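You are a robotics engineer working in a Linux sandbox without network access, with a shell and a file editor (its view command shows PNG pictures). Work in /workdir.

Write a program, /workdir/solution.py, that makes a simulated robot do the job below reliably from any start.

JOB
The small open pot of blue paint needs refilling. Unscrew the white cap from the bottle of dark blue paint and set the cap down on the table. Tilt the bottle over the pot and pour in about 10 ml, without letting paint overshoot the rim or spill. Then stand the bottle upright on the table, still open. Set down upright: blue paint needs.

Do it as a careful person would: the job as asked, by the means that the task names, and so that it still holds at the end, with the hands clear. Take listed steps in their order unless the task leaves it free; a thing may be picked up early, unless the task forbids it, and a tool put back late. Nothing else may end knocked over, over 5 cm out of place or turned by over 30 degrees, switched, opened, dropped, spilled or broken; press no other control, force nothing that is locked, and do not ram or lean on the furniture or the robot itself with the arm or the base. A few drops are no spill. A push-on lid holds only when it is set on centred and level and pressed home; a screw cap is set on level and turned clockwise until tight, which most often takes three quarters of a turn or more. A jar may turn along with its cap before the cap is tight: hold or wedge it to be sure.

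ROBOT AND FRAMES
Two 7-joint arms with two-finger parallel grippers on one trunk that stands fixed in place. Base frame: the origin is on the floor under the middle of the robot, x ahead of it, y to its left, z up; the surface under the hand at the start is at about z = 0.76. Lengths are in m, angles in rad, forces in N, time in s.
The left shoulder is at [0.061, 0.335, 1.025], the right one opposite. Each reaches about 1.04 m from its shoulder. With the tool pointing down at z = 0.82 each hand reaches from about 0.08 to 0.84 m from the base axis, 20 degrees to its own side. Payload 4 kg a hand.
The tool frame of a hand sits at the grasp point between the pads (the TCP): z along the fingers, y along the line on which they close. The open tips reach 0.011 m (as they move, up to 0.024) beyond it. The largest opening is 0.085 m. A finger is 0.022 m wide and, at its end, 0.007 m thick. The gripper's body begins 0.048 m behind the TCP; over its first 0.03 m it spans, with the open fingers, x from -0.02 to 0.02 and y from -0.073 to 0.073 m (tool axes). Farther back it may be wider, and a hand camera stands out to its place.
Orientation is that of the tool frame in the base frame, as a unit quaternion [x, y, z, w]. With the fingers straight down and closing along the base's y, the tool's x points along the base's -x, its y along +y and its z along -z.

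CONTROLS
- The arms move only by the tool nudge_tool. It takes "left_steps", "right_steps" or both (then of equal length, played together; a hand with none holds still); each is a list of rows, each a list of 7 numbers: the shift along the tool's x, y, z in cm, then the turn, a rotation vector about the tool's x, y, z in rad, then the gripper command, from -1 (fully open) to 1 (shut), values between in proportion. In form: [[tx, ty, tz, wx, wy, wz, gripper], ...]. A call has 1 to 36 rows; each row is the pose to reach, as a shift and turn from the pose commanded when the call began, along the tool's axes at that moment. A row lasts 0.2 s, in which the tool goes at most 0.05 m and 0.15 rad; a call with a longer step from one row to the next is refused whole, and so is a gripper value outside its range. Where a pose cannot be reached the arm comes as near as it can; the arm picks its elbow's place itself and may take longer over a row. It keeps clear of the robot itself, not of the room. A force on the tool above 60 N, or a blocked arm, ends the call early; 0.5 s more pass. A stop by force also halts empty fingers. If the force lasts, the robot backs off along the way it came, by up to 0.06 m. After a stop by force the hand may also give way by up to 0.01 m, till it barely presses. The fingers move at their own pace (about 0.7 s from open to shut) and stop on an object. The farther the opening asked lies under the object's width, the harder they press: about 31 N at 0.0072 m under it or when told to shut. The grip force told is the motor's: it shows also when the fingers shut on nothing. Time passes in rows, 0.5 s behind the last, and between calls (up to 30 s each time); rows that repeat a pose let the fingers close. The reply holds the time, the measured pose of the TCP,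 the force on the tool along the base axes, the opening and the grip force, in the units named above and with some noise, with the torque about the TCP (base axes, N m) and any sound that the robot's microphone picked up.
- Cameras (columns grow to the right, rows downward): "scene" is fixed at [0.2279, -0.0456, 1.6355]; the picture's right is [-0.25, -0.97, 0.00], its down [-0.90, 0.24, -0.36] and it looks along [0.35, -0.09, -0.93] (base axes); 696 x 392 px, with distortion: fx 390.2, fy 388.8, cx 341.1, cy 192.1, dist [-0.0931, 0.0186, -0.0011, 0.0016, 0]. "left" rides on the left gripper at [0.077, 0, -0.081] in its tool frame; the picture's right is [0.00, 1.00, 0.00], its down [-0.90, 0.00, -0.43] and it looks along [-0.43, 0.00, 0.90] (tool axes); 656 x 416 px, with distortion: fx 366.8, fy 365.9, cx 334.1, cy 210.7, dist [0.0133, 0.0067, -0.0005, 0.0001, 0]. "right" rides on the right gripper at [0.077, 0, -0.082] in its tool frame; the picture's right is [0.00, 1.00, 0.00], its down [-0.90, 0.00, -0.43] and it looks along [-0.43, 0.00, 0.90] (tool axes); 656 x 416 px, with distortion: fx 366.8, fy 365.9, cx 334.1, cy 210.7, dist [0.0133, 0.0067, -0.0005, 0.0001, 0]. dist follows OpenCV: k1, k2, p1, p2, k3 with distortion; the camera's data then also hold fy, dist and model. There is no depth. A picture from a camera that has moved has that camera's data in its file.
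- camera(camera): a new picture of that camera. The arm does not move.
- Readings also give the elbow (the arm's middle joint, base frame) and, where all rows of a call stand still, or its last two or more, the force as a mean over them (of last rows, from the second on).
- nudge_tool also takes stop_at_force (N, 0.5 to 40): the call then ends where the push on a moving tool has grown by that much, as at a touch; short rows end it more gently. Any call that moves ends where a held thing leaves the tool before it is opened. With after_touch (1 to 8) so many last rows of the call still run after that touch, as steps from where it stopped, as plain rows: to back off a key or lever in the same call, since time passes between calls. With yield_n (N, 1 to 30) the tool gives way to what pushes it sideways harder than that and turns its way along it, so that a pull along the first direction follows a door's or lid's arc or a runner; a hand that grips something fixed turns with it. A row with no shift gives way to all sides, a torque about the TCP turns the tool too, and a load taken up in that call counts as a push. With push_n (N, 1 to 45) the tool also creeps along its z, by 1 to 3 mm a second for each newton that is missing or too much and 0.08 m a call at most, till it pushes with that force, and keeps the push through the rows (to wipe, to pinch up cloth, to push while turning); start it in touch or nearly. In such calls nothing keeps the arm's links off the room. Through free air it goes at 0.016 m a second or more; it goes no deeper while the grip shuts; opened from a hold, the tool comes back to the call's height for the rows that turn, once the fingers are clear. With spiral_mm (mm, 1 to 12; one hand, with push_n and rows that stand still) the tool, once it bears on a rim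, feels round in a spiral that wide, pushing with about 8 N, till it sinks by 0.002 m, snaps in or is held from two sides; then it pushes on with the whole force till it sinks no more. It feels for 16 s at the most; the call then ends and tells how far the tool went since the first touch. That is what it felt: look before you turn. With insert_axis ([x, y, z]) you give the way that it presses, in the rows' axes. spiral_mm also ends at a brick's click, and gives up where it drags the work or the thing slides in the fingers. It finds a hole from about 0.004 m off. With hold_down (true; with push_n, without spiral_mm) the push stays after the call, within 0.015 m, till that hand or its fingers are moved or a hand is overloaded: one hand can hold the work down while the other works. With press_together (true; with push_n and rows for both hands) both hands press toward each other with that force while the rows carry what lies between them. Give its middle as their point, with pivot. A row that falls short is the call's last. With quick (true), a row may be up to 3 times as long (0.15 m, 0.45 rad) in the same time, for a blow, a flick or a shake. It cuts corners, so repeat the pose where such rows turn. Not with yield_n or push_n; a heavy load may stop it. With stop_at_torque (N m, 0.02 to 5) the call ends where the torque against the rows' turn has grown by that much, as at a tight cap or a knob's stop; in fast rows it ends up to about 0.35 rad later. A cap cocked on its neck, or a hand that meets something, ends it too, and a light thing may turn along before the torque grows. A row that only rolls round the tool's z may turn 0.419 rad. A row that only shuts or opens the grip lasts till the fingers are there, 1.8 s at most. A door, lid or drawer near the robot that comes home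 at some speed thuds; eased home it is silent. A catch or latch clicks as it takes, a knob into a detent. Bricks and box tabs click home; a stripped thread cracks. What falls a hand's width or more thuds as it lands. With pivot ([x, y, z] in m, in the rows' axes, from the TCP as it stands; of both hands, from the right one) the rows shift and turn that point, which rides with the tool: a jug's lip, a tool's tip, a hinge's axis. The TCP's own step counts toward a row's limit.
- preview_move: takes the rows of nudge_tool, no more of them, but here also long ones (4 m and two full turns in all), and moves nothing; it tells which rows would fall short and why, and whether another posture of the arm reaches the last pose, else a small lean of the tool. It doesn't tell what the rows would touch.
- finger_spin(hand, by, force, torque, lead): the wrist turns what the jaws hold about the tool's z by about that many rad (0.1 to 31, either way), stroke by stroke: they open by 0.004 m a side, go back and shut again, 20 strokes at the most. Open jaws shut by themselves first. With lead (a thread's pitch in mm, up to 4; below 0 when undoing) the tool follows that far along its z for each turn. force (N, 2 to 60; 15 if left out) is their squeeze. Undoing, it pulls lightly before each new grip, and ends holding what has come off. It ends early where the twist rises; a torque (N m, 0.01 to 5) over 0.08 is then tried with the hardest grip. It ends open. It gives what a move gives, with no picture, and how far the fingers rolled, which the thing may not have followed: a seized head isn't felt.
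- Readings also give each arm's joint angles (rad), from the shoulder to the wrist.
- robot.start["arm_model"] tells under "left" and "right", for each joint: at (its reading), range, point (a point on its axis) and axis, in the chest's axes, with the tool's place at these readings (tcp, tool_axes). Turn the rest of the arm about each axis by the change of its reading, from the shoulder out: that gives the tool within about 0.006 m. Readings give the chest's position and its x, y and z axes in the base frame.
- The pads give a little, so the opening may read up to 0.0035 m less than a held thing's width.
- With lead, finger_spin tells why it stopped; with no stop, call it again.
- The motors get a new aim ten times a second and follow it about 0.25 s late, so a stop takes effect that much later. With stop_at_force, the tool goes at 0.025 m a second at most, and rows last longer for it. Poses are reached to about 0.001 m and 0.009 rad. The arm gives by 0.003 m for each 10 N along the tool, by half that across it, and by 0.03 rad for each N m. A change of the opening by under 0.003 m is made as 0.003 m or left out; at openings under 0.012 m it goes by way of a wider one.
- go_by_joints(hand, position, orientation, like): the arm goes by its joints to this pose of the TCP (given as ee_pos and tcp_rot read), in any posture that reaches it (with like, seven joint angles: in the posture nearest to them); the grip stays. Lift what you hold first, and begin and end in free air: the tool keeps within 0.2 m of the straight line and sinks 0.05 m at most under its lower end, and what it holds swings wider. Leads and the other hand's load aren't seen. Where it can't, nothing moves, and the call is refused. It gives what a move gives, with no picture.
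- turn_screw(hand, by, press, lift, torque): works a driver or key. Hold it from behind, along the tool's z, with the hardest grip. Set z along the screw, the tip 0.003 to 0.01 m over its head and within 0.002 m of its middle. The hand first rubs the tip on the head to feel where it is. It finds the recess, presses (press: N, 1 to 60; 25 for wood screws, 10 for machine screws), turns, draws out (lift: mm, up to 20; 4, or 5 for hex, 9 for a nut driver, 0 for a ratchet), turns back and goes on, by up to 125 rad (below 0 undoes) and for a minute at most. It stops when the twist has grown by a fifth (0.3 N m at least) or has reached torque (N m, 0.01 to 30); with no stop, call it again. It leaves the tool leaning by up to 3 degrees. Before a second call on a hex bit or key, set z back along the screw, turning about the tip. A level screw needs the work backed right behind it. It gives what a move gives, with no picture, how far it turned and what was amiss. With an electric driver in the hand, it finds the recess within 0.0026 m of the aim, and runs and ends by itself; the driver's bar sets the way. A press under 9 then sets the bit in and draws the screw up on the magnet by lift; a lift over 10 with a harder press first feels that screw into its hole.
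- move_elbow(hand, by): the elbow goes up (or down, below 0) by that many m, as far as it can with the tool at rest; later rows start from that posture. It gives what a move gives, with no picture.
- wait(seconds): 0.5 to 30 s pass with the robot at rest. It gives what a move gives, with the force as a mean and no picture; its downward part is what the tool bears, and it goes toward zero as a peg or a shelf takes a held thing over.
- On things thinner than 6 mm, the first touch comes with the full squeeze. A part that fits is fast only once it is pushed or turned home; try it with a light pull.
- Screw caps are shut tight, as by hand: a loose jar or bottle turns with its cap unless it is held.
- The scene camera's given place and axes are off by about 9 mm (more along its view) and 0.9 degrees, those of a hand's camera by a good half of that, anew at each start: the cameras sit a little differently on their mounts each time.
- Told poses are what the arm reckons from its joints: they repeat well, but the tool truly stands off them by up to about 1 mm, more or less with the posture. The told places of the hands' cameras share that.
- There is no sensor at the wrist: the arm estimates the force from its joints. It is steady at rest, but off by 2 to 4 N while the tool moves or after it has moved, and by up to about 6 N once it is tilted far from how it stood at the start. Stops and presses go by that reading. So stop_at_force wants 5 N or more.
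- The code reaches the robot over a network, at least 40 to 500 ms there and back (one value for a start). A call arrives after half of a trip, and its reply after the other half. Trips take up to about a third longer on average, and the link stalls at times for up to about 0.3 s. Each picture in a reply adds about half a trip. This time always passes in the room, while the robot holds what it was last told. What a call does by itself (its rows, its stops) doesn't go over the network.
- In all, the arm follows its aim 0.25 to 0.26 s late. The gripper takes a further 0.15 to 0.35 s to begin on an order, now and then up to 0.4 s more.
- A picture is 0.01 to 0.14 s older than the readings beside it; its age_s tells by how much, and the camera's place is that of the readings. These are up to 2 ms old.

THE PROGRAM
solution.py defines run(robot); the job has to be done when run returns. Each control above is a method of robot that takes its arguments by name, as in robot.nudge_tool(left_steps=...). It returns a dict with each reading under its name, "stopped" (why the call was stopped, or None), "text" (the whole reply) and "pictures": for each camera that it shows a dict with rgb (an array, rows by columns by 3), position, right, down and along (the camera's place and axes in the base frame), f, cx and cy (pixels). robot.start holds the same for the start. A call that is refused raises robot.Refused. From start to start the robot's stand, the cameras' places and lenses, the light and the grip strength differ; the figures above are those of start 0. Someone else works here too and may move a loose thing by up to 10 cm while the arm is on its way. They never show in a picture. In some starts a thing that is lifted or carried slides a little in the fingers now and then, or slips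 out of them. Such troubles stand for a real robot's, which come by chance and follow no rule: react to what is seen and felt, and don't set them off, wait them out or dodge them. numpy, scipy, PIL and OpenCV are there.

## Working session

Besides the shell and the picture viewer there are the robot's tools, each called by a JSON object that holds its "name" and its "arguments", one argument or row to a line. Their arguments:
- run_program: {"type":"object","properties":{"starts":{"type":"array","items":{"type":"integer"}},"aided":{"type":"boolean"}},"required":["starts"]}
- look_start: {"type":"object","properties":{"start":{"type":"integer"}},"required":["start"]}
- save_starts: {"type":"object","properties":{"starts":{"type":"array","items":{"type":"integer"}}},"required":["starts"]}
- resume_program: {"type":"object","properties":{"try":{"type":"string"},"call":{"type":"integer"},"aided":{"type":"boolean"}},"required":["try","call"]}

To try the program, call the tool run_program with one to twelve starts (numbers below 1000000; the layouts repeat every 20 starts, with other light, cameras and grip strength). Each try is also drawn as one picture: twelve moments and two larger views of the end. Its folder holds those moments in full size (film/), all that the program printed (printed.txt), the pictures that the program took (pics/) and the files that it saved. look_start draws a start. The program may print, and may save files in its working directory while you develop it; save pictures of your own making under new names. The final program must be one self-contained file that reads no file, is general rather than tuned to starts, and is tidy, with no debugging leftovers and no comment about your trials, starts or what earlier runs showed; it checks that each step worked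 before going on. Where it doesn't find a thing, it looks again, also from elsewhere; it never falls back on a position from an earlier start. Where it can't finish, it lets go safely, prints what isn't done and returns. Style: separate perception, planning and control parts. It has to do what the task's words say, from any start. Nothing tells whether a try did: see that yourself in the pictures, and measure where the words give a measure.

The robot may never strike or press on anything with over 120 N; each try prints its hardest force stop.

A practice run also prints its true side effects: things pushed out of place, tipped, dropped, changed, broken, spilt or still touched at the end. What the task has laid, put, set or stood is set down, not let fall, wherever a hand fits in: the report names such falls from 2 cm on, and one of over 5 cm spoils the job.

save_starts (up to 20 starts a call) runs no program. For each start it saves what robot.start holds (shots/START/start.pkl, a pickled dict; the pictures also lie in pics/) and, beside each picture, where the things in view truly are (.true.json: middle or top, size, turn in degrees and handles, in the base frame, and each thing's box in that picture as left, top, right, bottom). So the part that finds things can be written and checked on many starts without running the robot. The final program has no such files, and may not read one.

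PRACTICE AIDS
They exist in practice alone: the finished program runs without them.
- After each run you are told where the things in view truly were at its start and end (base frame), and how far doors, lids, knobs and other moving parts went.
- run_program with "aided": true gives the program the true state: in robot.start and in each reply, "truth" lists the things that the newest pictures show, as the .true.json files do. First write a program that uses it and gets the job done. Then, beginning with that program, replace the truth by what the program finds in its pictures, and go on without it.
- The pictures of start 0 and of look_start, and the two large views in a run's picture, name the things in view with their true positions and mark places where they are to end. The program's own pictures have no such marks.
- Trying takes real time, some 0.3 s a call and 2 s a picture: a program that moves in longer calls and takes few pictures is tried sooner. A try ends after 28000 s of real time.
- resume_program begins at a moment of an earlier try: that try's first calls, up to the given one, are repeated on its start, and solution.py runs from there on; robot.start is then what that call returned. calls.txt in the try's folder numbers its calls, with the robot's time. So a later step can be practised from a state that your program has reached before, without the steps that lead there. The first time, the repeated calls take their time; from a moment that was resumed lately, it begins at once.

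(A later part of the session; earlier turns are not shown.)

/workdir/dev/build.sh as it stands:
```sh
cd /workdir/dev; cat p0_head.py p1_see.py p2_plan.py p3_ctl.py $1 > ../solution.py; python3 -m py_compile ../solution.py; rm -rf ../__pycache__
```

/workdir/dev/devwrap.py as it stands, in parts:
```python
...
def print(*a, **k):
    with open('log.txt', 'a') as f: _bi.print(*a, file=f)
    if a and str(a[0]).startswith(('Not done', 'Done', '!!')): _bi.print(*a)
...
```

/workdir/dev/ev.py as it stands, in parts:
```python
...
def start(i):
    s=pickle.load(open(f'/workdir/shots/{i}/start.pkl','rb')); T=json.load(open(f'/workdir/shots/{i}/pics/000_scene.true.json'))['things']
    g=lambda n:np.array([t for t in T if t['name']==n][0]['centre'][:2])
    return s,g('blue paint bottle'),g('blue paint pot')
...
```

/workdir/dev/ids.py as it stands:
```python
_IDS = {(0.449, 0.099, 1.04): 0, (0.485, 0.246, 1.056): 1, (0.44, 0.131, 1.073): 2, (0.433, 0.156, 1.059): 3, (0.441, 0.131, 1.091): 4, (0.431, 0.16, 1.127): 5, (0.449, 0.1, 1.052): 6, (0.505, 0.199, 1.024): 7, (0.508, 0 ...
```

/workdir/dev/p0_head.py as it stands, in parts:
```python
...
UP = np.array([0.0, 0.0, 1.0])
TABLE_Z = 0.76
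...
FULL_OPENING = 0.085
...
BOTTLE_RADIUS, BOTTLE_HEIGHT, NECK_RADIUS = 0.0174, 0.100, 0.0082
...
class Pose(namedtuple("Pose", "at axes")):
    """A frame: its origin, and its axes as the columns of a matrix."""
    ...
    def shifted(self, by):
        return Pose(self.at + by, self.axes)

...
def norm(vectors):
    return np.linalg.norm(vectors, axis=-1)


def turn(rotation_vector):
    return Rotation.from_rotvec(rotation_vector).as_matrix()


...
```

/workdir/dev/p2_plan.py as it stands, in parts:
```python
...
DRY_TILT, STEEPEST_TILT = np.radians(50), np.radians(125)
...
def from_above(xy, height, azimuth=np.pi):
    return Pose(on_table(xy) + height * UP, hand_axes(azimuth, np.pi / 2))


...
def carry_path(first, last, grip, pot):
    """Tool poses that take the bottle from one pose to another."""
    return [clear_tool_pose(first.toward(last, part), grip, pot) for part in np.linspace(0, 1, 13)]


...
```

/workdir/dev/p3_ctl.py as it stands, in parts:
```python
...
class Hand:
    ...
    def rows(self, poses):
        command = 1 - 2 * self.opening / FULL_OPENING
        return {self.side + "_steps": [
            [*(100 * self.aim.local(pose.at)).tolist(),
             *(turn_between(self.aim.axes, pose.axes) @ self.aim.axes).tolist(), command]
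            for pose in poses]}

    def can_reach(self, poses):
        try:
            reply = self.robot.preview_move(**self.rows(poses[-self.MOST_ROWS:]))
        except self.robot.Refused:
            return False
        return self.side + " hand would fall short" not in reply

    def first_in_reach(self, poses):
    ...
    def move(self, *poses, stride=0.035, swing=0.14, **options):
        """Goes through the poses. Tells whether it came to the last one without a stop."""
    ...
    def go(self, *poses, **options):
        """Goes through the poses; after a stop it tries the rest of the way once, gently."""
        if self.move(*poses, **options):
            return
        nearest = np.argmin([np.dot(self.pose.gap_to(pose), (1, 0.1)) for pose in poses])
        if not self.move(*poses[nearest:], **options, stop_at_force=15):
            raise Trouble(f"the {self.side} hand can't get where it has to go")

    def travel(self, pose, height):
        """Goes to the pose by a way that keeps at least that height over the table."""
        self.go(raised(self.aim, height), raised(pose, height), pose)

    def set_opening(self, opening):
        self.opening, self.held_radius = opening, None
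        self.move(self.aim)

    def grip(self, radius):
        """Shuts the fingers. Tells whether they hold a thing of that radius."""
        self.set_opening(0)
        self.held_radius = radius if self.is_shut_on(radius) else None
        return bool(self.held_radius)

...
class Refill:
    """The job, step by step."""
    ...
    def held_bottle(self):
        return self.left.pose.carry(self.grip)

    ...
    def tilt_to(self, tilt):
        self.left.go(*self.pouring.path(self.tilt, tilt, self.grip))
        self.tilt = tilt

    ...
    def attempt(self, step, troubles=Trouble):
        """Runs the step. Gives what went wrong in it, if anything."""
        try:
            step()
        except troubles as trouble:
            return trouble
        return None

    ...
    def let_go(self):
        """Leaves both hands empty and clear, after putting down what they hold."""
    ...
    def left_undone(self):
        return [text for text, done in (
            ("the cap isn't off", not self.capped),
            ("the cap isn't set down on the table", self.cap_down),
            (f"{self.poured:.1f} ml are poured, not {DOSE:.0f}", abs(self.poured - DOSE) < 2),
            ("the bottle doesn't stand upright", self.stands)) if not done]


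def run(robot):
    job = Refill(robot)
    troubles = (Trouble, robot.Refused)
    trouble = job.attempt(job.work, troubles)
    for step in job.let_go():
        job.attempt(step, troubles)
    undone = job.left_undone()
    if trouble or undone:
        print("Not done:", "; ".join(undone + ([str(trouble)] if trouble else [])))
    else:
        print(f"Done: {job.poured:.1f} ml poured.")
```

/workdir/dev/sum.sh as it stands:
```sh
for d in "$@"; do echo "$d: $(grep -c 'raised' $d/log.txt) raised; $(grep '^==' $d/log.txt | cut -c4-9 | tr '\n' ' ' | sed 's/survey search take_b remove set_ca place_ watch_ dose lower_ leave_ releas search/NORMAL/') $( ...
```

```bash
cd /workdir/runs; sh ../dev/sum.sh 021_start* | sed 's/survey search take_b remove twist_ place_ watch_ dose let_pa/N/; s/lower_ leave_ releas search/E/; s/!! dose.*Done//'; for d in 021_start*; do echo $d $(grep measure_grip $d/log.txt | sed -n '1p;2p;$p' | sed 's/ *measure_grip//') $(grep -c 'measure_grip None' $d/log.txt) $(grep -o "heard', '[a-z ]*" $d/log.txt | sort | uniq -c); done
```

```text
021_start24: 0 raised; N E  onset 94.0 cut 95.6 9.03 flow 0.59 T 0.47 : 10.7 ml poured. 
021_start25: 0 raised; N E  onset 90.0 cut 96.0 8.23 flow 0.64 T 0.20 : 9.7 ml poured. 
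021_start26: 0 raised; N E  onset 94.0 cut 100.3 8.66 flow 0.63 T 0.30 : 10.4 ml poured. 
021_start27: 0 raised; N E  onset 94.0 cut 99.3 8.35 flow 0.48 T 0.70 : 10.2 ml poured. 
021_start28: 0 raised; N E  onset 94.0 cut 98.1 8.36 flow 0.81 T 0.17 : 10.0 ml poured. 
021_start29: 0 raised; N E  onset 96.0 cut 99.0 8.17 flow 0.49 T 0.50 : 10.1 ml poured. 
021_start30: 0 raised; N E  onset 90.0 cut 96.7 8.32 flow 0.68 T 0.23 : 10.4 ml poured. 
021_start31: 0 raised; N E  onset 96.0 cut 97.2 8.46 flow 0.76 T 0.10 : 10.1 ml poured. 
021_start32: 0 raised; N E  onset 94.0 cut 97.7 8.42 flow 0.77 T 0.13 : 9.9 ml poured. 
021_start33: 0 raised; N E  onset 95.0 cut 97.2 8.54 flow 0.45 T 0.30 : 10.1 ml poured. 
021_start34: 0 raised; N E  onset 96.0 cut 98.2 8.46 flow 0.78 T 0.17 : 10.5 ml poured. 
021_start35: 0 raised; N E  onset 92.0 cut 97.0 8.17 flow 0.46 T 0.37 : 10.0 ml poured. 
021_start24 [-44.2 -0.4 8. ] z[ 99. 0. -16.] [-43.7 0.2 9.4] z[ 98. 0. -18.] [-43.8 -0.5 8.4] z[ 99. 0. -17.] 0
021_start25 [-45.3 0.6 8.8] z[ 98. 0. -19.] [-44.2 0.9 8.9] z[ 98. 0. -19.] [-45. 0.6 9. ] z[ 98. 0. -19.] 0
021_start26 [-44.7 -0.4 8.7] z[ 98. 0. -17.] [-44.5 0. 9.5] z[ 98. 0. -18.] [-44.9 -0.2 8.1] z[ 99. 0. -16.] 0
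021_start27 [-43.7 -0.8 9.5] z[ 98. 0. -19.] [-43.6 -0.5 9.2] z[ 98. 0. -21.] [-44.5 -0.2 7.8] z[ 98. 0. -20.] 0
021_start28 [-43.1 -0.1 8.3] z[ 98. 0. -18.] [-42.9 0.1 8.9] z[ 98. 0. -21.] [-44.2 0. 7.8] z[ 98. 0. -19.] 0
021_start29 [-44.8 0.5 9.1] z[ 98. 0. -19.] [-43.6 0.2 8.7] z[ 98. 0. -19.] [-45.2 0.5 8.4] z[ 98. 0. -17.] 0
021_start30 [-42.6 1.2 7.2] z[ 99. 0. -16.] [-41.8 0.9 7.5] z[ 99. 0. -17.] [-42.8 1. 7.4] z[ 99. 0. -16.] 0
021_start31 [-44.6 -0.9 8. ] z[ 99. 0. -16.] [-43.9 -0.6 8.4] z[ 98. 0. -18.] [-44.7 -0.6 6.3] z[ 99. 0. -16.] 0
021_start32 [-43.2 -0.6 9.2] z[ 98. 0. -19.] [-43.7 0.1 9.5] z[ 98. 0. -19.] [-43.9 -0.8 9.4] z[ 98. 0. -19.] 0
021_start33 [-44.2 -1.2 8.4] z[ 99. 0. -16.] [-44.5 -0.8 8.8] z[ 98. 0. -19.] [-43.9 -1.2 9.2] z[ 97. 0. -26.] 0
021_start34 [-44.1 -1.2 8.4] z[ 99. 0. -17.] [-44.1 -0.5 8.7] z[ 98. 0. -18.] [-44.3 -1.2 8. ] z[ 98. 0. -19.] 0
021_start35 [-44.8 0. 8.2] z[ 99. 0. -16.] [-43.6 0.4 9.8] z[ 98. 0. -18.] [-45.6 0.1 7.1] z[ 99. 0. -16.] 0
```

View /workdir/runs/021_start29/film.png

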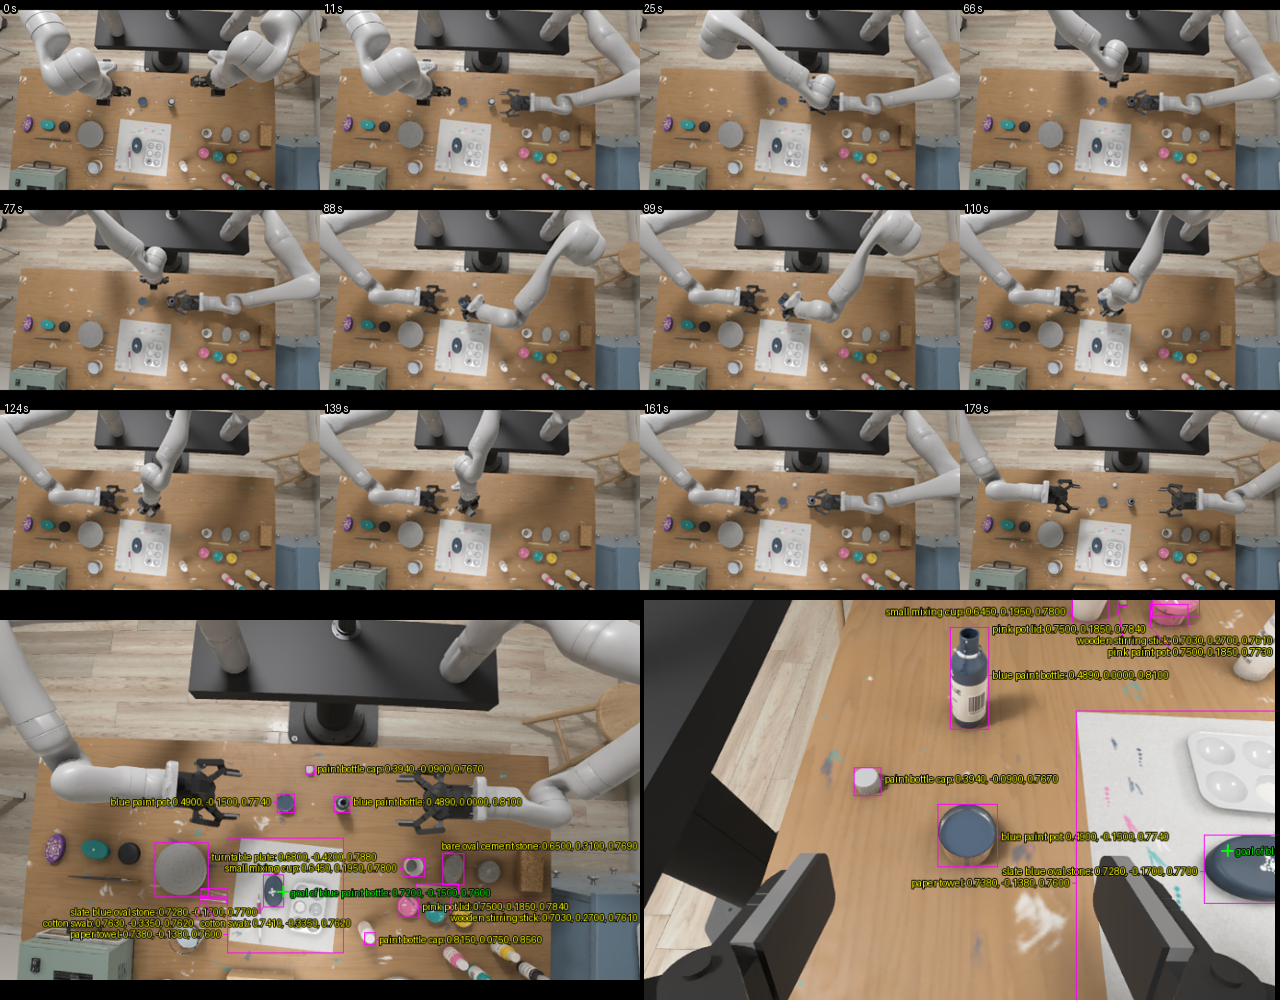

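```bash
cd /workdir/dev; python3 - <<'EOF'
p=open('p3_ctl.py').read()
old='''hand would fall short" not in reply
'''
assert old in p; p=p.replace(old,'''hand would fall short" not in reply["text"]
''')
old=p[p.index("def run(robot):"):]
new='''def run(robot):
    job = Refill(robot)
    trouble = job.attempt(job.work, Exception)      # whatever went wrong, the hands must let go
    for step in job.let_go():
        job.attempt(step, Exception)
    undone = job.left_undone()
    if trouble or undone:
        print("Not done:", "; ".join(undone + ([str(trouble)] if trouble else [])))
    else:
        print(f"Done: {job.poured:.1f} ml poured.")
'''
p=p.replace(old,new)
open('p3_ctl.py','w').write(p)
EOF
sh build.sh devwrap.py; grep -h "preview" ../runs/0[12]*/log.txt | cut -d' ' -f2-8 | sort | uniq -c | sort -rn | head
```

```text
    282 preview every row is in reach
      2 preview left hand would fall short: row
```

{"name": "run_program", "arguments": {
  "starts": [20,5],
  "aided": true
}}

```text
start 20: the program ran to its end; ended at 144 s after 183 calls; force stops 0; side effects: none; picture: runs/022_start20/film.png
truly, at the start (base frame, m): blue paint bottle middle [0.49, 0.0, 0.81], turned -90.0 degrees; blue paint pot middle [0.49, -0.15, 0.774], turned -90.0 degrees; craft table top [0.72, -0.15, 0.76], turned -90.0 degrees; paint bottle cap middle [0.49, 0.0, 0.856], turned -90.0 degrees; small mixing cup middle [0.645, 0.195, 0.78], turned -90.0 degrees; turntable plate middle [0.68, -0.42, 0.788], turned to -0.0 degrees (shut 0.0, open 360.0); painting turntable middle [0.68, -0.42, 0.77], turned -90.0 degrees; bare oval cement stone middle [0.65, 0.31, 0.769], turned -102.0 degrees; pink pot lid middle [0.75, 0.185, 0.784], turned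 -90.0 degrees; paint bottle cap middle [0.815, 0.075, 0.856], turned -78.0 degrees; pink paint pot middle [0.75, 0.185, 0.773], turned -90.0 degrees; cotton swab middle [0.741, -0.335, 0.762], turned -100.0 degrees; wooden stirring stick middle [0.703, 0.27, 0.761], turned -94.0 degrees; slate blue oval stone middle [0.728, -0.17, 0.77], turned -87.0 degrees; cotton swab middle [0.763, -0.335, 0.762], turned -93.0 degrees; white paint bottle middle [0.815, 0.075, 0.81], turned -78.0 degrees
truly, at the end (base frame, m): blue paint bottle middle [0.489, 0.0, 0.81], turned -90.0 degrees; blue paint pot middle [0.49, -0.15, 0.774], turned -90.0 degrees; craft table top [0.72, -0.15, 0.76], turned -90.0 degrees; small mixing cup middle [0.645, 0.195, 0.78], turned -90.0 degrees; paint bottle cap middle [0.395, -0.089, 0.767], turned -100.0 degrees; slate blue oval stone middle [0.728, -0.17, 0.77], turned -87.0 degrees; turntable plate middle [0.68, -0.42, 0.788], turned to -0.0 degrees (shut 0.0, open 360.0); bare oval cement stone middle [0.65, 0.31, 0.769], turned -102.0 degrees; painting turntable middle [0.68, -0.42, 0.77], turned -90.0 degrees; pink pot lid middle [0.75, 0.185, 0.784], turned -90.0 degrees; cotton swab middle [0.741, -0.335, 0.762], turned -100.0 degrees; wooden stirring stick middle [0.703, 0.27, 0.761], turned -94.0 degrees; pink paint pot middle [0.75, 0.185, 0.773], turned -90.0 degrees; paper towel middle [0.738, -0.138, 0.76], its own corners [[0.607, 0.01, 0.76], [0.589, -0.269, 0.76], [0.869, -0.287, 0.76], [0.887, -0.007, 0.76]], 100% lying open; cotton swab middle [0.763, -0.335, 0.762], turned -93.0 degrees; paint bottle cap middle [0.815, 0.075, 0.856], turned -78.0 degrees
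truly, parts that move: turntable plate turns from 0 (shut) to 360 (open) degrees: -0 at the start, -0 to -0 on the way, -0 at the end
!! dose 10.02
Done: 10.0 ml poured.

start 5: the program ran to its end; ended at 194 s after 127 calls; force stops 0; side effects: none; picture: runs/022_start5/film.png
truly, at the start (base frame, m): blue paint bottle middle [0.54, 0.05, 0.81], turned -90.0 degrees; blue paint pot middle [0.54, -0.1, 0.774], turned -90.0 degrees; craft table top [0.77, -0.1, 0.76], turned -90.0 degrees; paint bottle cap middle [0.54, 0.05, 0.856], turned -90.0 degrees; turntable plate middle [0.73, -0.37, 0.788], turned to -0.0 degrees (shut 0.0, open 360.0); painting turntable middle [0.73, -0.37, 0.77], turned -90.0 degrees; slate blue oval stone middle [0.778, -0.12, 0.77], turned -87.0 degrees; cotton swab middle [0.791, -0.285, 0.762], turned -100.0 degrees; paper towel middle [0.788, -0.088, 0.76], its own corners [[0.657, 0.061, 0.76], [0.639, -0.219, 0.76], [0.919, -0.237, 0.76], [0.937, 0.043, 0.76]], 100% lying open; cotton swab middle [0.813, -0.285, 0.762], turned -93.0 degrees; small mixing cup middle [0.695, 0.245, 0.78], turned -90.0 degrees; cotton swab middle [0.835, -0.285, 0.762], turned -86.0 degrees
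truly, at the end (base frame, m): blue paint bottle middle [0.537, 0.051, 0.81], turned -95.0 degrees; blue paint pot middle [0.54, -0.1, 0.774], turned -90.0 degrees; craft table top [0.77, -0.1, 0.76], turned -90.0 degrees; paint bottle cap middle [0.461, -0.056, 0.767], turned -104.0 degrees; small mixing cup middle [0.695, 0.245, 0.78], turned -90.0 degrees; slate blue oval stone middle [0.778, -0.12, 0.77], turned -87.0 degrees; turntable plate middle [0.73, -0.37, 0.788], turned to -0.0 degrees (shut 0.0, open 360.0); bare oval cement stone middle [0.7, 0.36, 0.769], turned -102.0 degrees; painting turntable middle [0.73, -0.37, 0.77], turned -90.0 degrees; pink pot lid middle [0.8, 0.235, 0.784], turned -90.0 degrees; wooden stirring stick middle [0.753, 0.32, 0.761], turned -94.0 degrees; cotton swab middle [0.791, -0.285, 0.762], turned -100.0 degrees; paper towel middle [0.788, -0.088, 0.76], its own corners [[0.657, 0.061, 0.76], [0.639, -0.219, 0.76], [0.919, -0.237, 0.76], [0.937, 0.043, 0.76]], 100% lying open; pink paint pot middle [0.8, 0.235, 0.773], turned -90.0 degrees; cotton swab middle [0.813, -0.285, 0.762], turned -93.0 degrees; paint bottle cap middle [0.865, 0.125, 0.856], turned -78.0 degrees
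truly, parts that move: turntable plate turns from 0 (shut) to 360 (open) degrees: -0 at the start, -0 to -0 on the way, -0 at the end
!! dose 10.03
Done: 10.0 ml poured.
```

```bash
cd /workdir/runs; sh ../dev/sum.sh 022_start*; for d in 022_start*; do echo $d; grep measure_grip $d/log.txt | sed 's/ *measure_grip//' | tr '\n' ' '; echo; sed -n '/== lower_bottle/,$p' $d/log.txt | cut -c1-130 | head -22; done
```

```text
022_start20: 0 raised; survey search take_b remove twist_ place_ watch_ dose let_pa lower_ leave_ releas search  onset 96.0 cut 97.0 8.48 flow 0.65 T 0.10 !! dose 10.02 Done: 10.0 ml poured. 
022_start5: 0 raised; survey search take_b remove twist_ place_ watch_ dose let_pa lower_ leave_ releas search  onset 96.0 cut 98.6 7.90 flow 0.52 T 0.70 !! dose 10.03 Done: 10.0 ml poured. 
022_start20
 [-43.   -0.4   8.6] z[ 98.   0. -17.]  [-42.6  -0.1   8.7] z[ 98.   0. -18.]  [-42.   -0.2   8.9] z[ 98.   0. -18.]  [-42.3  -0.2   8.6] z[ 98.   0. -18.]  [-42.8  -0.1   8. ] z[ 99.   0. -16.]  [-43.4  -0.4   8.4] z[ 99.   0. -16.]  [-42.2  -0.4   8.1] z[ 99.   0. -16.]  [-42.4  -0.4   7.9] z[ 99.   0. -16.]  [-42.6  -0.5   8.3] z[ 99.   0. -16.]  [-43.2  -0.8   8.6] z[ 99.   0. -16.]  [-42.9  -0.4   7.9] z[ 99.   0. -16.]  [-42.5  -0.5   7.8] z[ 99.   0. -17.]  [-42.7  -0.6   8.2] z[ 99.   0. -17.]  [-42.6  -0.4   8.5] z[ 99.   0. -17.]  [-42.6  -0.4   8.8] z[ 98.   0. -17.]  [-42.7   0.1   8.9] z[ 98.   0. -17.]  [-42.4  -0.1   8.9] z[ 98.   0. -17.]  [-43.2  -0.6   8.6] z[ 98.   0. -17.]  [-43.7  -0.8   7.9] z[ 99.   0. -16.] 
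== lower_bottle
#170 nudge_ left n=4 t=125.9 [ 524.6 -118.1  833.9] w=34.0 F [-0.9, 0.1, 0.1] q 0.45 0.92 -0.10 1.30 -0.66 0.89 2.19  
      TRUE blue paint bottle (0.521, -0.122, 0.836) 50
#171 preview every row is in reach
#172 nudge_ left n=13 t=129.2 [489.5   1.2 835.7] w=34.0 F [-0.1, -0.5, -2.9] q -0.31 1.25 -0.53 1.83 -1.32 0.92 2.93  
      TRUE blue paint bottle (0.489, 0.0, 0.841) 0
#173 cam left
    measure_grip [-43.2  -0.6   8.6] z[ 98.   0. -17.]
#174 nudge_ left n=4 t=131.1 [489.6   1.1 817.6] w=34.0 F [-1.6, 0.9, 0.4] q -0.30 1.29 -0.51 1.81 -1.32 0.93 2.95  
      TRUE blue paint bottle (0.49, 0.0, 0.823) 0
#175 nudge_ left n=17 t=134.4 [489.7   1.8 805. ] w=34.0 F [-1.4, 0.8, 0.0] q -0.29 1.32 -0.51 1.79 -1.32 0.93 2.96 stopped in row
      TRUE blue paint bottle (0.489, 0.0, 0.81) 0
#176 wait left n=0 t=135.4 [489.7   1.8 805.1] w=34.0 F [-1.4, 0.7, -0.1] q -0.29 1.32 -0.51 1.79 -1.32 0.93 2.96  
#177 cam left
    measure_grip [-43.7  -0.8   7.9] z[ 99.   0. -16.]
== leave_bottle
== release_bottle
#178 nudge_ left n=1 t=137.8 [489.7   1.8 805. ] w=85.3 F [-1.3, 0.6, -0.5] q -0.29 1.32 -0.51 1.79 -1.32 0.93 2.96  
#179 nudge_ left n=12 t=140.8 [490.2 119.9 950. ] w=85.3 F [-1.3, -0.9, -3.0] q -0.52 0.94 -0.45 1.87 -1.12 1.19 2.65  
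#180 nudge_ left n=1 t=141.6 [490.  119.8 950.3] w=85.3 F [-1.4, -0.8, -2.8] q -0.52 0.94 -0.45 1.87 -1.12 1.19 2.65  
== search
#181 cam left
022_start5
 [-44.2   0.4   8.5] z[ 99.   0. -16.]  [-42.8   0.2   9.1] z[ 98.   0. -17.]  [-42.9   0.2  10. ] z[ 98.   0. -19.]  [-42.7   0.2   9.9] z[ 98.   0. -19.]  [-43.3   0.1   9.3] z[ 98.   0. -17.]  [-42.8   0.1   9.6] z[ 98.   0. -17.]  [-43.4   0.1   9. ] z[ 99.   0. -17.]  [-42.5   0.    8.7] z[ 99.   0. -17.]  [-42.5   0.2   8.9] z[ 98.   0. -17.]  [-42.7   0.    9.6] z[ 98.   0. -17.]  [-43.1   0.2   8.8] z[ 99.   0. -17.]  [-43.2   0.1   9.8] z[ 98.   0. -19.]  [-43.5  -0.2   8.8] z[ 99.   0. -16.]  [-43.4   0.    8.8] z[ 99.   0. -16.]  [-42.6  -0.2   8.3] z[ 99.   0. -15.]  [-42.9   0.1   8.7] z[ 99.   0. -16.]  [-43.   -0.1   8.1] z[ 99.   0. -16.]  [-44.1   0.8   8.2] z[ 98.   0. -18.]  [-44.7   0.6   7.7] z[ 99.   0. -16.] 
== lower_bottle
#114 nudge_ left n=4 t=170.6 [570.3 -63.7 833.5] w=33.6 F [-1.6, -0.3, -1.4] q 0.29 0.93 -0.19 1.30 -0.57 0.86 2.14  
      TRUE blue paint bottle (0.568, -0.067, 0.836) 49
#115 preview every row is in reach
      TRUE blue paint bottle (0.567, -0.067, 0.836) 49
#116 nudge_ left n=13 t=174.6 [536.9  51.6 836.3] w=33.6 F [-1.9, -1.1, -4.1] q -0.42 1.29 -0.59 1.67 -1.08 0.95 2.70  
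      TRUE blue paint bottle (0.537, 0.051, 0.841) 1
#117 cam left
      TRUE blue paint bottle (0.537, 0.051, 0.841) 0
    measure_grip [-44.1   0.8   8.2] z[ 98.   0. -18.]
#118 nudge_ left n=4 t=177.5 [536.8  51.9 817.1] w=33.6 F [-1.8, -2.5, -2.6] q -0.42 1.33 -0.58 1.65 -1.07 0.95 2.72  
      TRUE blue paint bottle (0.537, 0.051, 0.822) 0
#119 nudge_ left n=17 t=181.1 [537.2  51.9 805.1] w=33.6 F [-2.2, -0.5, -3.7] q -0.42 1.36 -0.57 1.63 -1.07 0.95 2.73 stopped in r
      TRUE blue paint bottle (0.537, 0.051, 0.81) 0
#120 wait left n=0 t=182.5 [537.2  51.9 805.1] w=33.6 F [-2.1, -0.8, -4.2] q -0.42 1.36 -0.57 1.63 -1.07 0.95 2.73  
#121 cam left
    measure_grip [-44.7   0.6   7.7] z[ 99.   0. -16.]
== leave_bottle
== release_bottle
#122 nudge_ left n=1 t=185.6 [537.2  52.  805. ] w=85.2 F [-2.1, -0.8, -4.5] q -0.42 1.36 -0.57 1.63 -1.07 0.95 2.73  
#123 nudge_ left n=12 t=188.9 [537.3 170.  950. ] w=85.2 F [-2.7, -0.4, -3.3] q -0.62 1.02 -0.54 1.66 -0.94 1.23 2.46  
#124 nudge_ left n=1 t=190.1 [537.3 169.7 949.5] w=85.2 F [-2.9, -0.6, -3.1] q -0.62 1.03 -0.54 1.66 -0.94 1.23 2.46  
```

```bash
cd /workdir/dev; cat > inject2.py <<'EOF'


# ---- injected slides (practice only)
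_PLAN = {1: (22, 0.014, 'first'), 2: (15, 0.017, 'first'), 7: (-12, 0.016, 'first'), 9: (7, 0.009, 'first'), 12: (22, 0.014, 'last'), 16: (30, 0.01, 'first')}
_what = [None]
def _slide(job, swing, down):
    l, r = job.left, job.right
    print('== INJECT slide', swing, down)
    home = r.aim; xy = job.held_bottle().at[:2]; lift = 0.055
    l.go(l.aim.shifted((TABLE_Z + lift - job.held_bottle().at[2]) * UP), stride=0.01)
    r.opening = 0.04
    r.travel(from_above(xy, lift + 0.135), lift + 0.135); r.go(from_above(xy, lift + 0.108), stride=0.008); r.set_opening(0)
    keep = l.aim
    l.set_opening(0.055)
    l.go(Pose(keep.at + down * UP, turn(-np.radians(swing) * keep.axes[:, 1]) @ keep.axes), stride=0.005, swing=0.06)
    l.grip(BOTTLE_RADIUS); r.set_opening(0.04); r.go(from_above(xy, lift + 0.135), stride=0.008)
    r.opening = FULL_OPENING; r.travel(home, lift + 0.135); l.go(keep, stride=0.005, swing=0.06)
    print('== INJECT end')
_survey = Refill.survey
def survey(s):
    _what[0] = _PLAN.get(_IDS.get(tuple(round(x, 3) for x in s.robot.start['left_ee_pos'])))
    print('!! inject', _what[0]); _survey(s)
Refill.survey = survey
_bring = Refill.bring_bottle_over_pot
def bring(s):
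    w = _what[0]
    if w and w[2] == 'first': _what[0] = None; _slide(s, *w[:2])
    _bring(s)
Refill.bring_bottle_over_pot = bring
_lower = Refill.lower_bottle
def lower(s):
    w = _what[0]
    if w and w[2] == 'last':
        _what[0] = None; s.tilt_to(DRY_TILT); s.pouring = None
        s.left.go(*carry_path(s.held_bottle(), s.bottle, s.grip, s.pot), stride=0.015); _slide(s, *w[:2])
    _lower(s)
Refill.lower_bottle = lower
EOF
sh build.sh "devwrap.py ids.py inject2.py"
```

```text
(no output)
```

{"name": "run_program", "arguments": {
  "starts": [2,7,9,16],
  "aided": true
}}

```text
start 2: the program ran to its end; ended at 101 s after 44 calls; force stops 0; side effects: none; picture: runs/023_start2/film.png
truly, at the start (base frame, m): blue paint bottle middle [0.54, 0.05, 0.81], turned -90.0 degrees; blue paint pot middle [0.54, -0.1, 0.774], turned -90.0 degrees; craft table top [0.77, -0.1, 0.76], turned -90.0 degrees; paint bottle cap middle [0.54, 0.05, 0.856], turned -90.0 degrees; turntable plate middle [0.73, -0.37, 0.788], turned to -0.0 degrees (shut 0.0, open 360.0); painting turntable middle [0.73, -0.37, 0.77], turned -90.0 degrees; small mixing cup middle [0.695, 0.245, 0.78], turned -90.0 degrees; cotton swab middle [0.791, -0.285, 0.762], turned -100.0 degrees; slate blue oval stone middle [0.778, -0.12, 0.77], turned -87.0 degrees; cotton swab middle [0.813, -0.285, 0.762], turned -93.0 degrees; black round stone middle [0.7, -0.53, 0.77], turned -82.0 degrees; paper towel middle [0.788, -0.088, 0.76], its own corners [[0.657, 0.06, 0.76], [0.639, -0.219, 0.76], [0.919, -0.237, 0.76], [0.937, 0.043, 0.76]], 100% lying open; cotton swab middle [0.835, -0.285, 0.762], turned -86.0 degrees
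truly, at the end (base frame, m): blue paint bottle middle [0.547, 0.047, 0.81], turned -90.0 degrees; blue paint pot middle [0.54, -0.1, 0.774], turned -90.0 degrees; craft table top [0.77, -0.1, 0.76], turned -90.0 degrees; paint bottle cap middle [0.45, -0.045, 0.767], turned -90.0 degrees; small mixing cup middle [0.695, 0.245, 0.78], turned -90.0 degrees; bare oval cement stone middle [0.7, 0.36, 0.769], turned -102.0 degrees; pink pot lid middle [0.8, 0.235, 0.784], turned -90.0 degrees; wooden stirring stick middle [0.753, 0.32, 0.761], turned -94.0 degrees; paint palette middle [0.818, -0.028, 0.767], turned -96.0 degrees; paper towel middle [0.788, -0.088, 0.76], its own corners [[0.657, 0.06, 0.76], [0.639, -0.219, 0.76], [0.919, -0.237, 0.76], [0.937, 0.043, 0.76]], 100% lying open; slate blue oval stone middle [0.778, -0.12, 0.77], turned -87.0 degrees; paint bottle cap middle [0.865, 0.125, 0.856], turned -78.0 degrees; teal pot lid middle [0.815, 0.31, 0.784], turned -90.0 degrees; white paint bottle middle [0.865, 0.125, 0.81], turned -78.0 degrees; teal paint pot middle [0.815, 0.31, 0.773], turned -90.0 degrees; rough round cement cast middle [0.705, 0.46, 0.77], turned -60.0 degrees
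truly, parts that move: turntable plate turns from 0 (shut) to 360 (open) degrees: -0 at the start, -0 to -0 on the way, -0 at the end
!! inject (15, 0.017, 'first')
Not done: 0.0 ml are poured, not 10; the left hand can't get where it has to go

start 7: the program ran to its end; ended at 260 s after 258 calls; force stops 0; side effects: none; picture: runs/023_start7/film.png
truly, at the start (base frame, m): blue paint bottle middle [0.59, 0.05, 0.81], turned -90.0 degrees; blue paint pot middle [0.59, -0.1, 0.774], turned -90.0 degrees; craft table top [0.82, -0.1, 0.76], turned -90.0 degrees; paint bottle cap middle [0.59, 0.05, 0.856], turned -90.0 degrees; small mixing cup middle [0.745, 0.245, 0.78], turned -90.0 degrees; bare oval cement stone middle [0.75, 0.36, 0.769], turned -102.0 degrees; left table drawer middle [0.619, 0.28, 0.659], slid to 0.0 (shut 0.0, open 0.32); wooden stirring stick middle [0.803, 0.32, 0.761], turned -94.0 degrees; pink pot lid middle [0.85, 0.235, 0.784], turned -90.0 degrees; pink paint pot middle [0.85, 0.235, 0.773], turned -90.0 degrees; rough round cement cast middle [0.755, 0.46, 0.77], turned -60.0 degrees; teal pot lid middle [0.865, 0.31, 0.784], turned -90.0 degrees; paint bottle cap middle [0.915, 0.125, 0.856], turned -78.0 degrees
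truly, at the end (base frame, m): blue paint bottle middle [0.591, 0.049, 0.81], turned -89.0 degrees; blue paint pot middle [0.59, -0.1, 0.774], turned -90.0 degrees; craft table top [0.82, -0.1, 0.76], turned -90.0 degrees; paint bottle cap middle [0.514, -0.06, 0.767], turned -90.0 degrees; small mixing cup middle [0.745, 0.245, 0.78], turned -90.0 degrees; turntable plate middle [0.78, -0.37, 0.788], turned to -0.0 degrees (shut 0.0, open 360.0); slate blue oval stone middle [0.828, -0.12, 0.77], turned -87.0 degrees; painting turntable middle [0.78, -0.37, 0.77], turned -90.0 degrees; pink pot lid middle [0.85, 0.235, 0.784], turned -90.0 degrees; cotton swab middle [0.841, -0.285, 0.762], turned -100.0 degrees; wooden stirring stick middle [0.803, 0.32, 0.761], turned -94.0 degrees; pink paint pot middle [0.85, 0.235, 0.773], turned -90.0 degrees; paper towel middle [0.838, -0.088, 0.76], its own corners [[0.707, 0.06, 0.76], [0.689, -0.219, 0.76], [0.969, -0.237, 0.76], [0.987, 0.043, 0.76]], 100% lying open; cotton swab middle [0.863, -0.285, 0.762], turned -93.0 degrees; paint bottle cap middle [0.915, 0.125, 0.856], turned -78.0 degrees; cotton swab middle [0.885, -0.285, 0.762], turned -86.0 degrees
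truly, parts that move: left table drawer slides from 0 (shut) to 320 (open) mm: 0 at the start, 0 to 0 on the way, 0 at the end; turntable plate turns from 0 (shut) to 360 (open) degrees: -0 at the start, -0 to -0 on the way, -0 at the end
!! inject (-12, 0.016, 'first')
!! dose 0.16
!! dose 10.06
Done: 10.1 ml poured.

start 9: the program ran to its end; ended at 265 s after 263 calls; force stops 0; side effects: none; picture: runs/023_start9/film.png
truly, at the start (base frame, m): blue paint bottle middle [0.49, 0.0, 0.81], turned -90.0 degrees; blue paint pot middle [0.49, -0.15, 0.774], turned -90.0 degrees; craft table top [0.72, -0.15, 0.76], turned -90.0 degrees; paint bottle cap middle [0.49, 0.0, 0.856], turned -90.0 degrees; small mixing cup middle [0.645, 0.195, 0.78], turned -90.0 degrees; turntable plate middle [0.68, -0.42, 0.788], turned to -0.0 degrees (shut 0.0, open 360.0); slate blue oval stone middle [0.728, -0.17, 0.77], turned -87.0 degrees; cotton swab middle [0.741, -0.335, 0.762], turned -100.0 degrees; bare oval cement stone middle [0.65, 0.31, 0.769], turned -102.0 degrees; cotton swab middle [0.763, -0.335, 0.762], turned -93.0 degrees; paper towel middle [0.738, -0.138, 0.76], its own corners [[0.607, 0.01, 0.76], [0.589, -0.269, 0.76], [0.869, -0.287, 0.76], [0.887, -0.007, 0.76]], 100% lying open; pink pot lid middle [0.75, 0.185, 0.784], turned -90.0 degrees; wooden stirring stick middle [0.703, 0.27, 0.761], turned -94.0 degrees
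truly, at the end (base frame, m): blue paint bottle middle [0.491, 0.001, 0.81], turned -89.0 degrees; blue paint pot middle [0.49, -0.15, 0.774], turned -90.0 degrees; craft table top [0.72, -0.15, 0.76], turned -90.0 degrees; paint bottle cap middle [0.411, -0.1, 0.767], turned -90.0 degrees; small mixing cup middle [0.645, 0.195, 0.78], turned -90.0 degrees; turntable plate middle [0.68, -0.42, 0.788], turned to -0.0 degrees (shut 0.0, open 360.0); slate blue oval stone middle [0.728, -0.17, 0.77], turned -87.0 degrees; painting turntable middle [0.68, -0.42, 0.77], turned -90.0 degrees; pink pot lid middle [0.75, 0.185, 0.784], turned -90.0 degrees; cotton swab middle [0.741, -0.335, 0.762], turned -100.0 degrees; wooden stirring stick middle [0.703, 0.27, 0.761], turned -94.0 degrees; pink paint pot middle [0.75, 0.185, 0.773], turned -90.0 degrees; paper towel middle [0.738, -0.138, 0.76], its own corners [[0.607, 0.01, 0.76], [0.589, -0.269, 0.76], [0.869, -0.287, 0.76], [0.887, -0.007, 0.76]], 100% lying open; cotton swab middle [0.763, -0.335, 0.762], turned -93.0 degrees; paint bottle cap middle [0.815, 0.075, 0.856], turned -78.0 degrees; cotton swab middle [0.785, -0.335, 0.762], turned -86.0 degrees
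truly, parts that move: turntable plate turns from 0 (shut) to 360 (open) degrees: -0 at the start, -0 to -0 on the way, -0 at the end
!! inject (7, 0.009, 'first')
!! dose 0.17
!! dose 10.11
Done: 10.1 ml poured.

start 16: the program ran to its end; ended at 94 s after 44 calls; force stops 0; side effects: none; picture: runs/023_start16/film.png
truly, at the start (base frame, m): blue paint bottle middle [0.54, 0.05, 0.81], turned -90.0 degrees; blue paint pot middle [0.54, -0.1, 0.774], turned -90.0 degrees; craft table top [0.77, -0.1, 0.76], turned -90.0 degrees; paint bottle cap middle [0.54, 0.05, 0.856], turned -90.0 degrees; slate blue oval stone middle [0.778, -0.12, 0.77], turned -87.0 degrees; turntable plate middle [0.73, -0.37, 0.788], turned to -0.0 degrees (shut 0.0, open 360.0); painting turntable middle [0.73, -0.37, 0.77], turned -90.0 degrees; paper towel middle [0.788, -0.088, 0.76], its own corners [[0.657, 0.06, 0.76], [0.639, -0.219, 0.76], [0.919, -0.237, 0.76], [0.937, 0.043, 0.76]], 100% lying open; cotton swab middle [0.791, -0.285, 0.762], turned -100.0 degrees; cotton swab middle [0.813, -0.285, 0.762], turned -93.0 degrees; paint palette middle [0.818, -0.028, 0.767], turned -96.0 degrees; pink and white dotting tool middle [0.853, -0.156, 0.766], turned 4.0 degrees; cotton swab middle [0.835, -0.285, 0.762], turned -86.0 degrees; small mixing cup middle [0.695, 0.245, 0.78], turned -90.0 degrees
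truly, at the end (base frame, m): blue paint bottle middle [0.548, 0.044, 0.81], turned -90.0 degrees; blue paint pot middle [0.54, -0.1, 0.774], turned -90.0 degrees; craft table top [0.77, -0.1, 0.76], turned -90.0 degrees; paint bottle cap middle [0.466, -0.055, 0.767], turned -89.0 degrees; small mixing cup middle [0.695, 0.245, 0.78], turned -90.0 degrees; bare oval cement stone middle [0.7, 0.36, 0.769], turned -102.0 degrees; wooden stirring stick middle [0.753, 0.32, 0.761], turned -94.0 degrees; paint palette middle [0.818, -0.028, 0.767], turned -96.0 degrees; paper towel middle [0.788, -0.088, 0.76], its own corners [[0.657, 0.06, 0.76], [0.639, -0.219, 0.76], [0.919, -0.237, 0.76], [0.937, 0.043, 0.76]], 100% lying open; slate blue oval stone middle [0.778, -0.12, 0.77], turned -87.0 degrees; teal pot lid middle [0.815, 0.31, 0.784], turned -90.0 degrees; teal paint pot middle [0.815, 0.31, 0.773], turned -90.0 degrees; yellow pot lid middle [0.825, 0.385, 0.784], turned -90.0 degrees; yellow paint pot middle [0.825, 0.385, 0.773], turned -90.0 degrees; pink and white dotting tool middle [0.853, -0.156, 0.766], turned 4.0 degrees; base coat brush middle [0.785, 0.5, 0.765], turned -87.0 degrees
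truly, parts that move: turntable plate turns from 0 (shut) to 360 (open) degrees: -0 at the start, -0 to -0 on the way, -0 at the end
!! inject (30, 0.01, 'first')
Not done: 0.0 ml are poured, not 10; the left hand can't get where it has to go
```

```bash
cd /workdir/runs; for s in 2 16; do sed -n '/INJECT slide/,$p' 023_start$s/log.txt | grep -v TRUE | cut -c1-200 | head -18; done; sh ../dev/sum.sh 023_start7 023_start9; for s in 7 9; do sed -n '/INJECT end/,/release_bottle/p' 023_start$s/log.txt | grep "measure_grip\|TRUE blue paint bottle"; done
```

```text
== INJECT slide 15 0.017
#33 nudge_ left n=6 t=80.0 [539.8  50.6 860.5] w=34.0 F [0.0, -1.2, -0.5] q -0.48 1.28 -0.69 1.68 -1.00 0.88 2.61  
#34 nudge_ right n=18 t=85.0 [540.3  48.7 949.9] w=40.0 F [-1.2, -0.2, -1.3] q 0.38 0.92 -0.77 0.93 0.58 1.48 2.16  
#35 nudge_ right n=4 t=87.3 [540.5  48.6 922.9] w=40.0 F [-0.6, 0.5, 0.2] q 0.37 0.94 -0.76 0.98 0.59 1.42 2.15  
#36 nudge_ right n=1 t=88.8 [540.2  49.5 923.6] w=17.3 F [-1.2, 1.6, 2.3] q 0.37 0.94 -0.76 0.98 0.59 1.42 2.15  
#37 nudge_ left n=1 t=90.1 [539.8  50.2 860.1] w=55.6 F [-1.0, 0.1, -0.2] q -0.48 1.28 -0.69 1.68 -1.00 0.88 2.61  
#38 nudge_ left n=5 t=91.8 [541.7  56.9 872.3] w=55.6 F [1.9, 9.2, -9.6] q -0.41 1.06 -0.63 1.72 -0.97 0.80 2.43  
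#39 nudge_ left n=2 t=92.9 [542.3  55.1 874.3] w=55.6 F [1.3, 15.1, -13.1] q -0.40 1.05 -0.62 1.72 -0.96 0.79 2.41  
#40 nudge_ right n=1 t=94.3 [544.   43.6 924.2] w=47.2 F [-1.1, -23.8, 13.5] q 0.34 0.92 -0.77 1.02 0.59 1.38 2.15  
== abandon_bottle
== release_bottle
#41 nudge_ left n=8 t=96.6 [536.4 135.9 964.8] w=55.6 F [-0.3, -0.4, -0.3] q -0.48 0.77 -0.52 1.67 -0.81 1.06 2.17  
#42 nudge_ left n=2 t=98.4 [539.8 158.8 949.3] w=55.6 F [-0.3, -1.8, 0.5] q -0.56 0.86 -0.54 1.67 -0.83 1.09 2.27  
#43 nudge_ left n=1 t=99.9 [539.9 158.8 949.2] w=85.1 F [-0.3, -1.6, 0.8] q -0.56 0.86 -0.54 1.67 -0.83 1.09 2.27  
#44 nudge_ right n=1 t=100.8 [539.6  49.5 940.2] w=47.2 F [-0.1, 0.4, -0.9] q 0.38 0.92 -0.76 0.95 0.58 1.46 2.16  
Not done: 0.0 ml are poured, not 10; the left hand can't get where it has to go
== INJECT slide 30 0.01
#33 nudge_ left n=6 t=74.6 [540.8  50.4 860.4] w=34.0 F [-0.8, 1.1, -0.1] q -0.30 1.17 -0.39 1.68 -1.24 1.12 2.73  
#34 nudge_ right n=18 t=78.8 [541.2  50.1 949.6] w=40.1 F [-0.2, -0.4, 0.5] q 0.41 0.90 -0.67 0.92 0.51 1.47 2.20  
#35 nudge_ right n=4 t=80.2 [541.5  49.3 922.7] w=40.1 F [-1.4, -0.4, 1.9] q 0.41 0.92 -0.66 0.98 0.52 1.40 2.19  
#36 nudge_ right n=1 t=81.5 [541.4  49.4 922.9] w=17.3 F [-1.5, -0.4, 2.6] q 0.41 0.92 -0.66 0.98 0.52 1.40 2.19  
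#37 nudge_ left n=1 t=82.8 [540.9  50.1 860.2] w=55.7 F [-1.4, 1.6, 1.2] q -0.30 1.17 -0.39 1.68 -1.24 1.12 2.73  
#38 nudge_ left n=9 t=85.1 [547.2  68.2 864.7] w=55.7 F [1.3, 26.1, -12.9] q -0.14 0.86 -0.24 1.73 -1.10 0.91 2.39  
#39 nudge_ left n=4 t=86.7 [549.   63.3 867.2] w=55.7 F [-1.2, 1.1, -0.2] q -0.13 0.85 -0.25 1.72 -1.09 0.90 2.36 stopped in row 4 (left hand): the force on the tool changed by as much as was asked (h
#40 nudge_ right n=1 t=88.1 [549.   38.4 925.4] w=46.4 F [5.3, -20.1, 7.9] q 0.36 0.90 -0.67 1.01 0.50 1.36 2.19  
== abandon_bottle
== release_bottle
#41 nudge_ left n=7 t=90.1 [546.6 143.1 957.1] w=55.7 F [-0.9, 1.3, 1.2] q -0.21 0.65 -0.16 1.64 -0.89 1.14 2.13  
#42 nudge_ left n=1 t=91.4 [548.1 160.2 950. ] w=55.7 F [-0.1, 1.9, 0.6] q -0.29 0.70 -0.18 1.65 -0.93 1.17 2.23  
#43 nudge_ left n=1 t=92.8 [548.  160.1 949.8] w=85.1 F [-0.1, 1.7, 0.8] q -0.29 0.70 -0.18 1.65 -0.93 1.17 2.23  
#44 nudge_ right n=1 t=93.5 [538.7  51.7 938.4] w=47.1 F [-2.0, 0.5, 1.8] q 0.41 0.90 -0.67 0.96 0.51 1.43 2.19  
Not done: 0.0 ml are poured, not 10; the left hand can't get where it has to go
023_start7: 0 raised; survey search take_b remove twist_ place_ watch_ INJECT INJECT dose let_pa lower_ releas take_b watch_ dose let_pa let_pa lower_ leave_ releas search  onset 92.0 cut 95.0 8.33 flow 0.94 T 0.33 !! inject (-12, 0.016, 'first') !! dose 0.16 !! dose 10.06 Done: 10.1 ml poured. 
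023_start9: 0 raised; survey search take_b remove twist_ place_ watch_ INJECT INJECT dose let_pa lower_ releas take_b watch_ dose let_pa lower_ leave_ releas search  onset 96.0 cut 98.8 8.13 flow 0.42 T 0.33 !! inject (7, 0.009, 'first') !! dose 0.17 !! dose 10.11 Done: 10.1 ml poured. 
      TRUE blue paint bottle (0.629, -0.055, 0.826) 62
    measure_grip [-62.4  -0.9  -0.3] z[100.   0.   5.]
      TRUE blue paint bottle (0.621, -0.066, 0.836) 49
      TRUE blue paint bottle (0.62, -0.066, 0.836) 49
    measure_grip [-62.9  -0.5  -0.2] z[100.   0.   5.]
      TRUE blue paint bottle (0.59, 0.05, 0.841) 1
    measure_grip [-62.5  -0.8  -1.4] z[100.   0.   6.]
      TRUE blue paint bottle (0.59, 0.048, 0.823) 1
      TRUE blue paint bottle (0.59, 0.048, 0.81) 1
    measure_grip [-62.4  -0.9  -1.7] z[100.   0.   7.]
    measure_grip [-62.4  -0.9  -1.7] z[100.   0.   7.]
      TRUE blue paint bottle (0.528, -0.116, 0.829) 44
      TRUE blue paint bottle (0.528, -0.116, 0.828) 44
    measure_grip [-54.    0.2  16.2] z[ 96.   0. -28.]
      TRUE blue paint bottle (0.521, -0.122, 0.834) 50
      TRUE blue paint bottle (0.521, -0.123, 0.835) 50
    measure_grip [-54.    0.4  16.6] z[ 96.   0. -28.]
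      TRUE blue paint bottle (0.49, 0.001, 0.843) 0
      TRUE blue paint bottle (0.49, 0.0, 0.843) 0
    measure_grip [-53.5   0.6  16.1] z[ 96.   0. -29.]
      TRUE blue paint bottle (0.49, 0.0, 0.824) 0
      TRUE blue paint bottle (0.49, 0.0, 0.81) 0
    measure_grip [-53.7   0.5  16. ] z[ 96.   0. -29.]
    measure_grip [-54.1   0.5  16. ] z[ 96.   0. -28.]
```

```bash
cd /workdir/dev; python3 - <<'EOF'
p=open('inject2.py').read()
a=p.index("def _slide"); b=p.index("_survey = Refill")
p=p[:a]+'''def _slide(job, swing, down):
    l = job.left
    print('== INJECT slide', swing, down)
    l.move(l.aim.shifted((TABLE_Z - job.held_bottle().at[2]) * UP), stride=0.005)
    keep = l.aim
    l.set_opening(0.05); l.go(keep.shifted(down * UP), stride=0.005); l.grip(BOTTLE_RADIUS)
    a = np.radians(swing); h = 0.045 + down; r = BOTTLE_RADIUS
    fwd = keep.axes[:, 2] * [1, 1, 0]; fwd /= norm(fwd); base = l.aim
    path = [base.shifted(-fwd * (h * np.sin(t) + r * (1 - np.cos(t))) + UP * (h * np.cos(t) + r * np.sin(t) - h - 0.0045)) for t in np.linspace(0, a, 10)]
    l.readings.update(l.robot.nudge_tool(**l.rows(path))); l.aim = path[-1]
    l.readings.update(l.robot.nudge_tool(**l.rows([l.aim.shifted(0.03 * UP)]))); l.aim = l.pose
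    print('== INJECT end')
'''+p[b:]
open('inject2.py','w').write(p)
EOF
sh build.sh "devwrap.py ids.py inject2.py"
```

```text
(no output)
```

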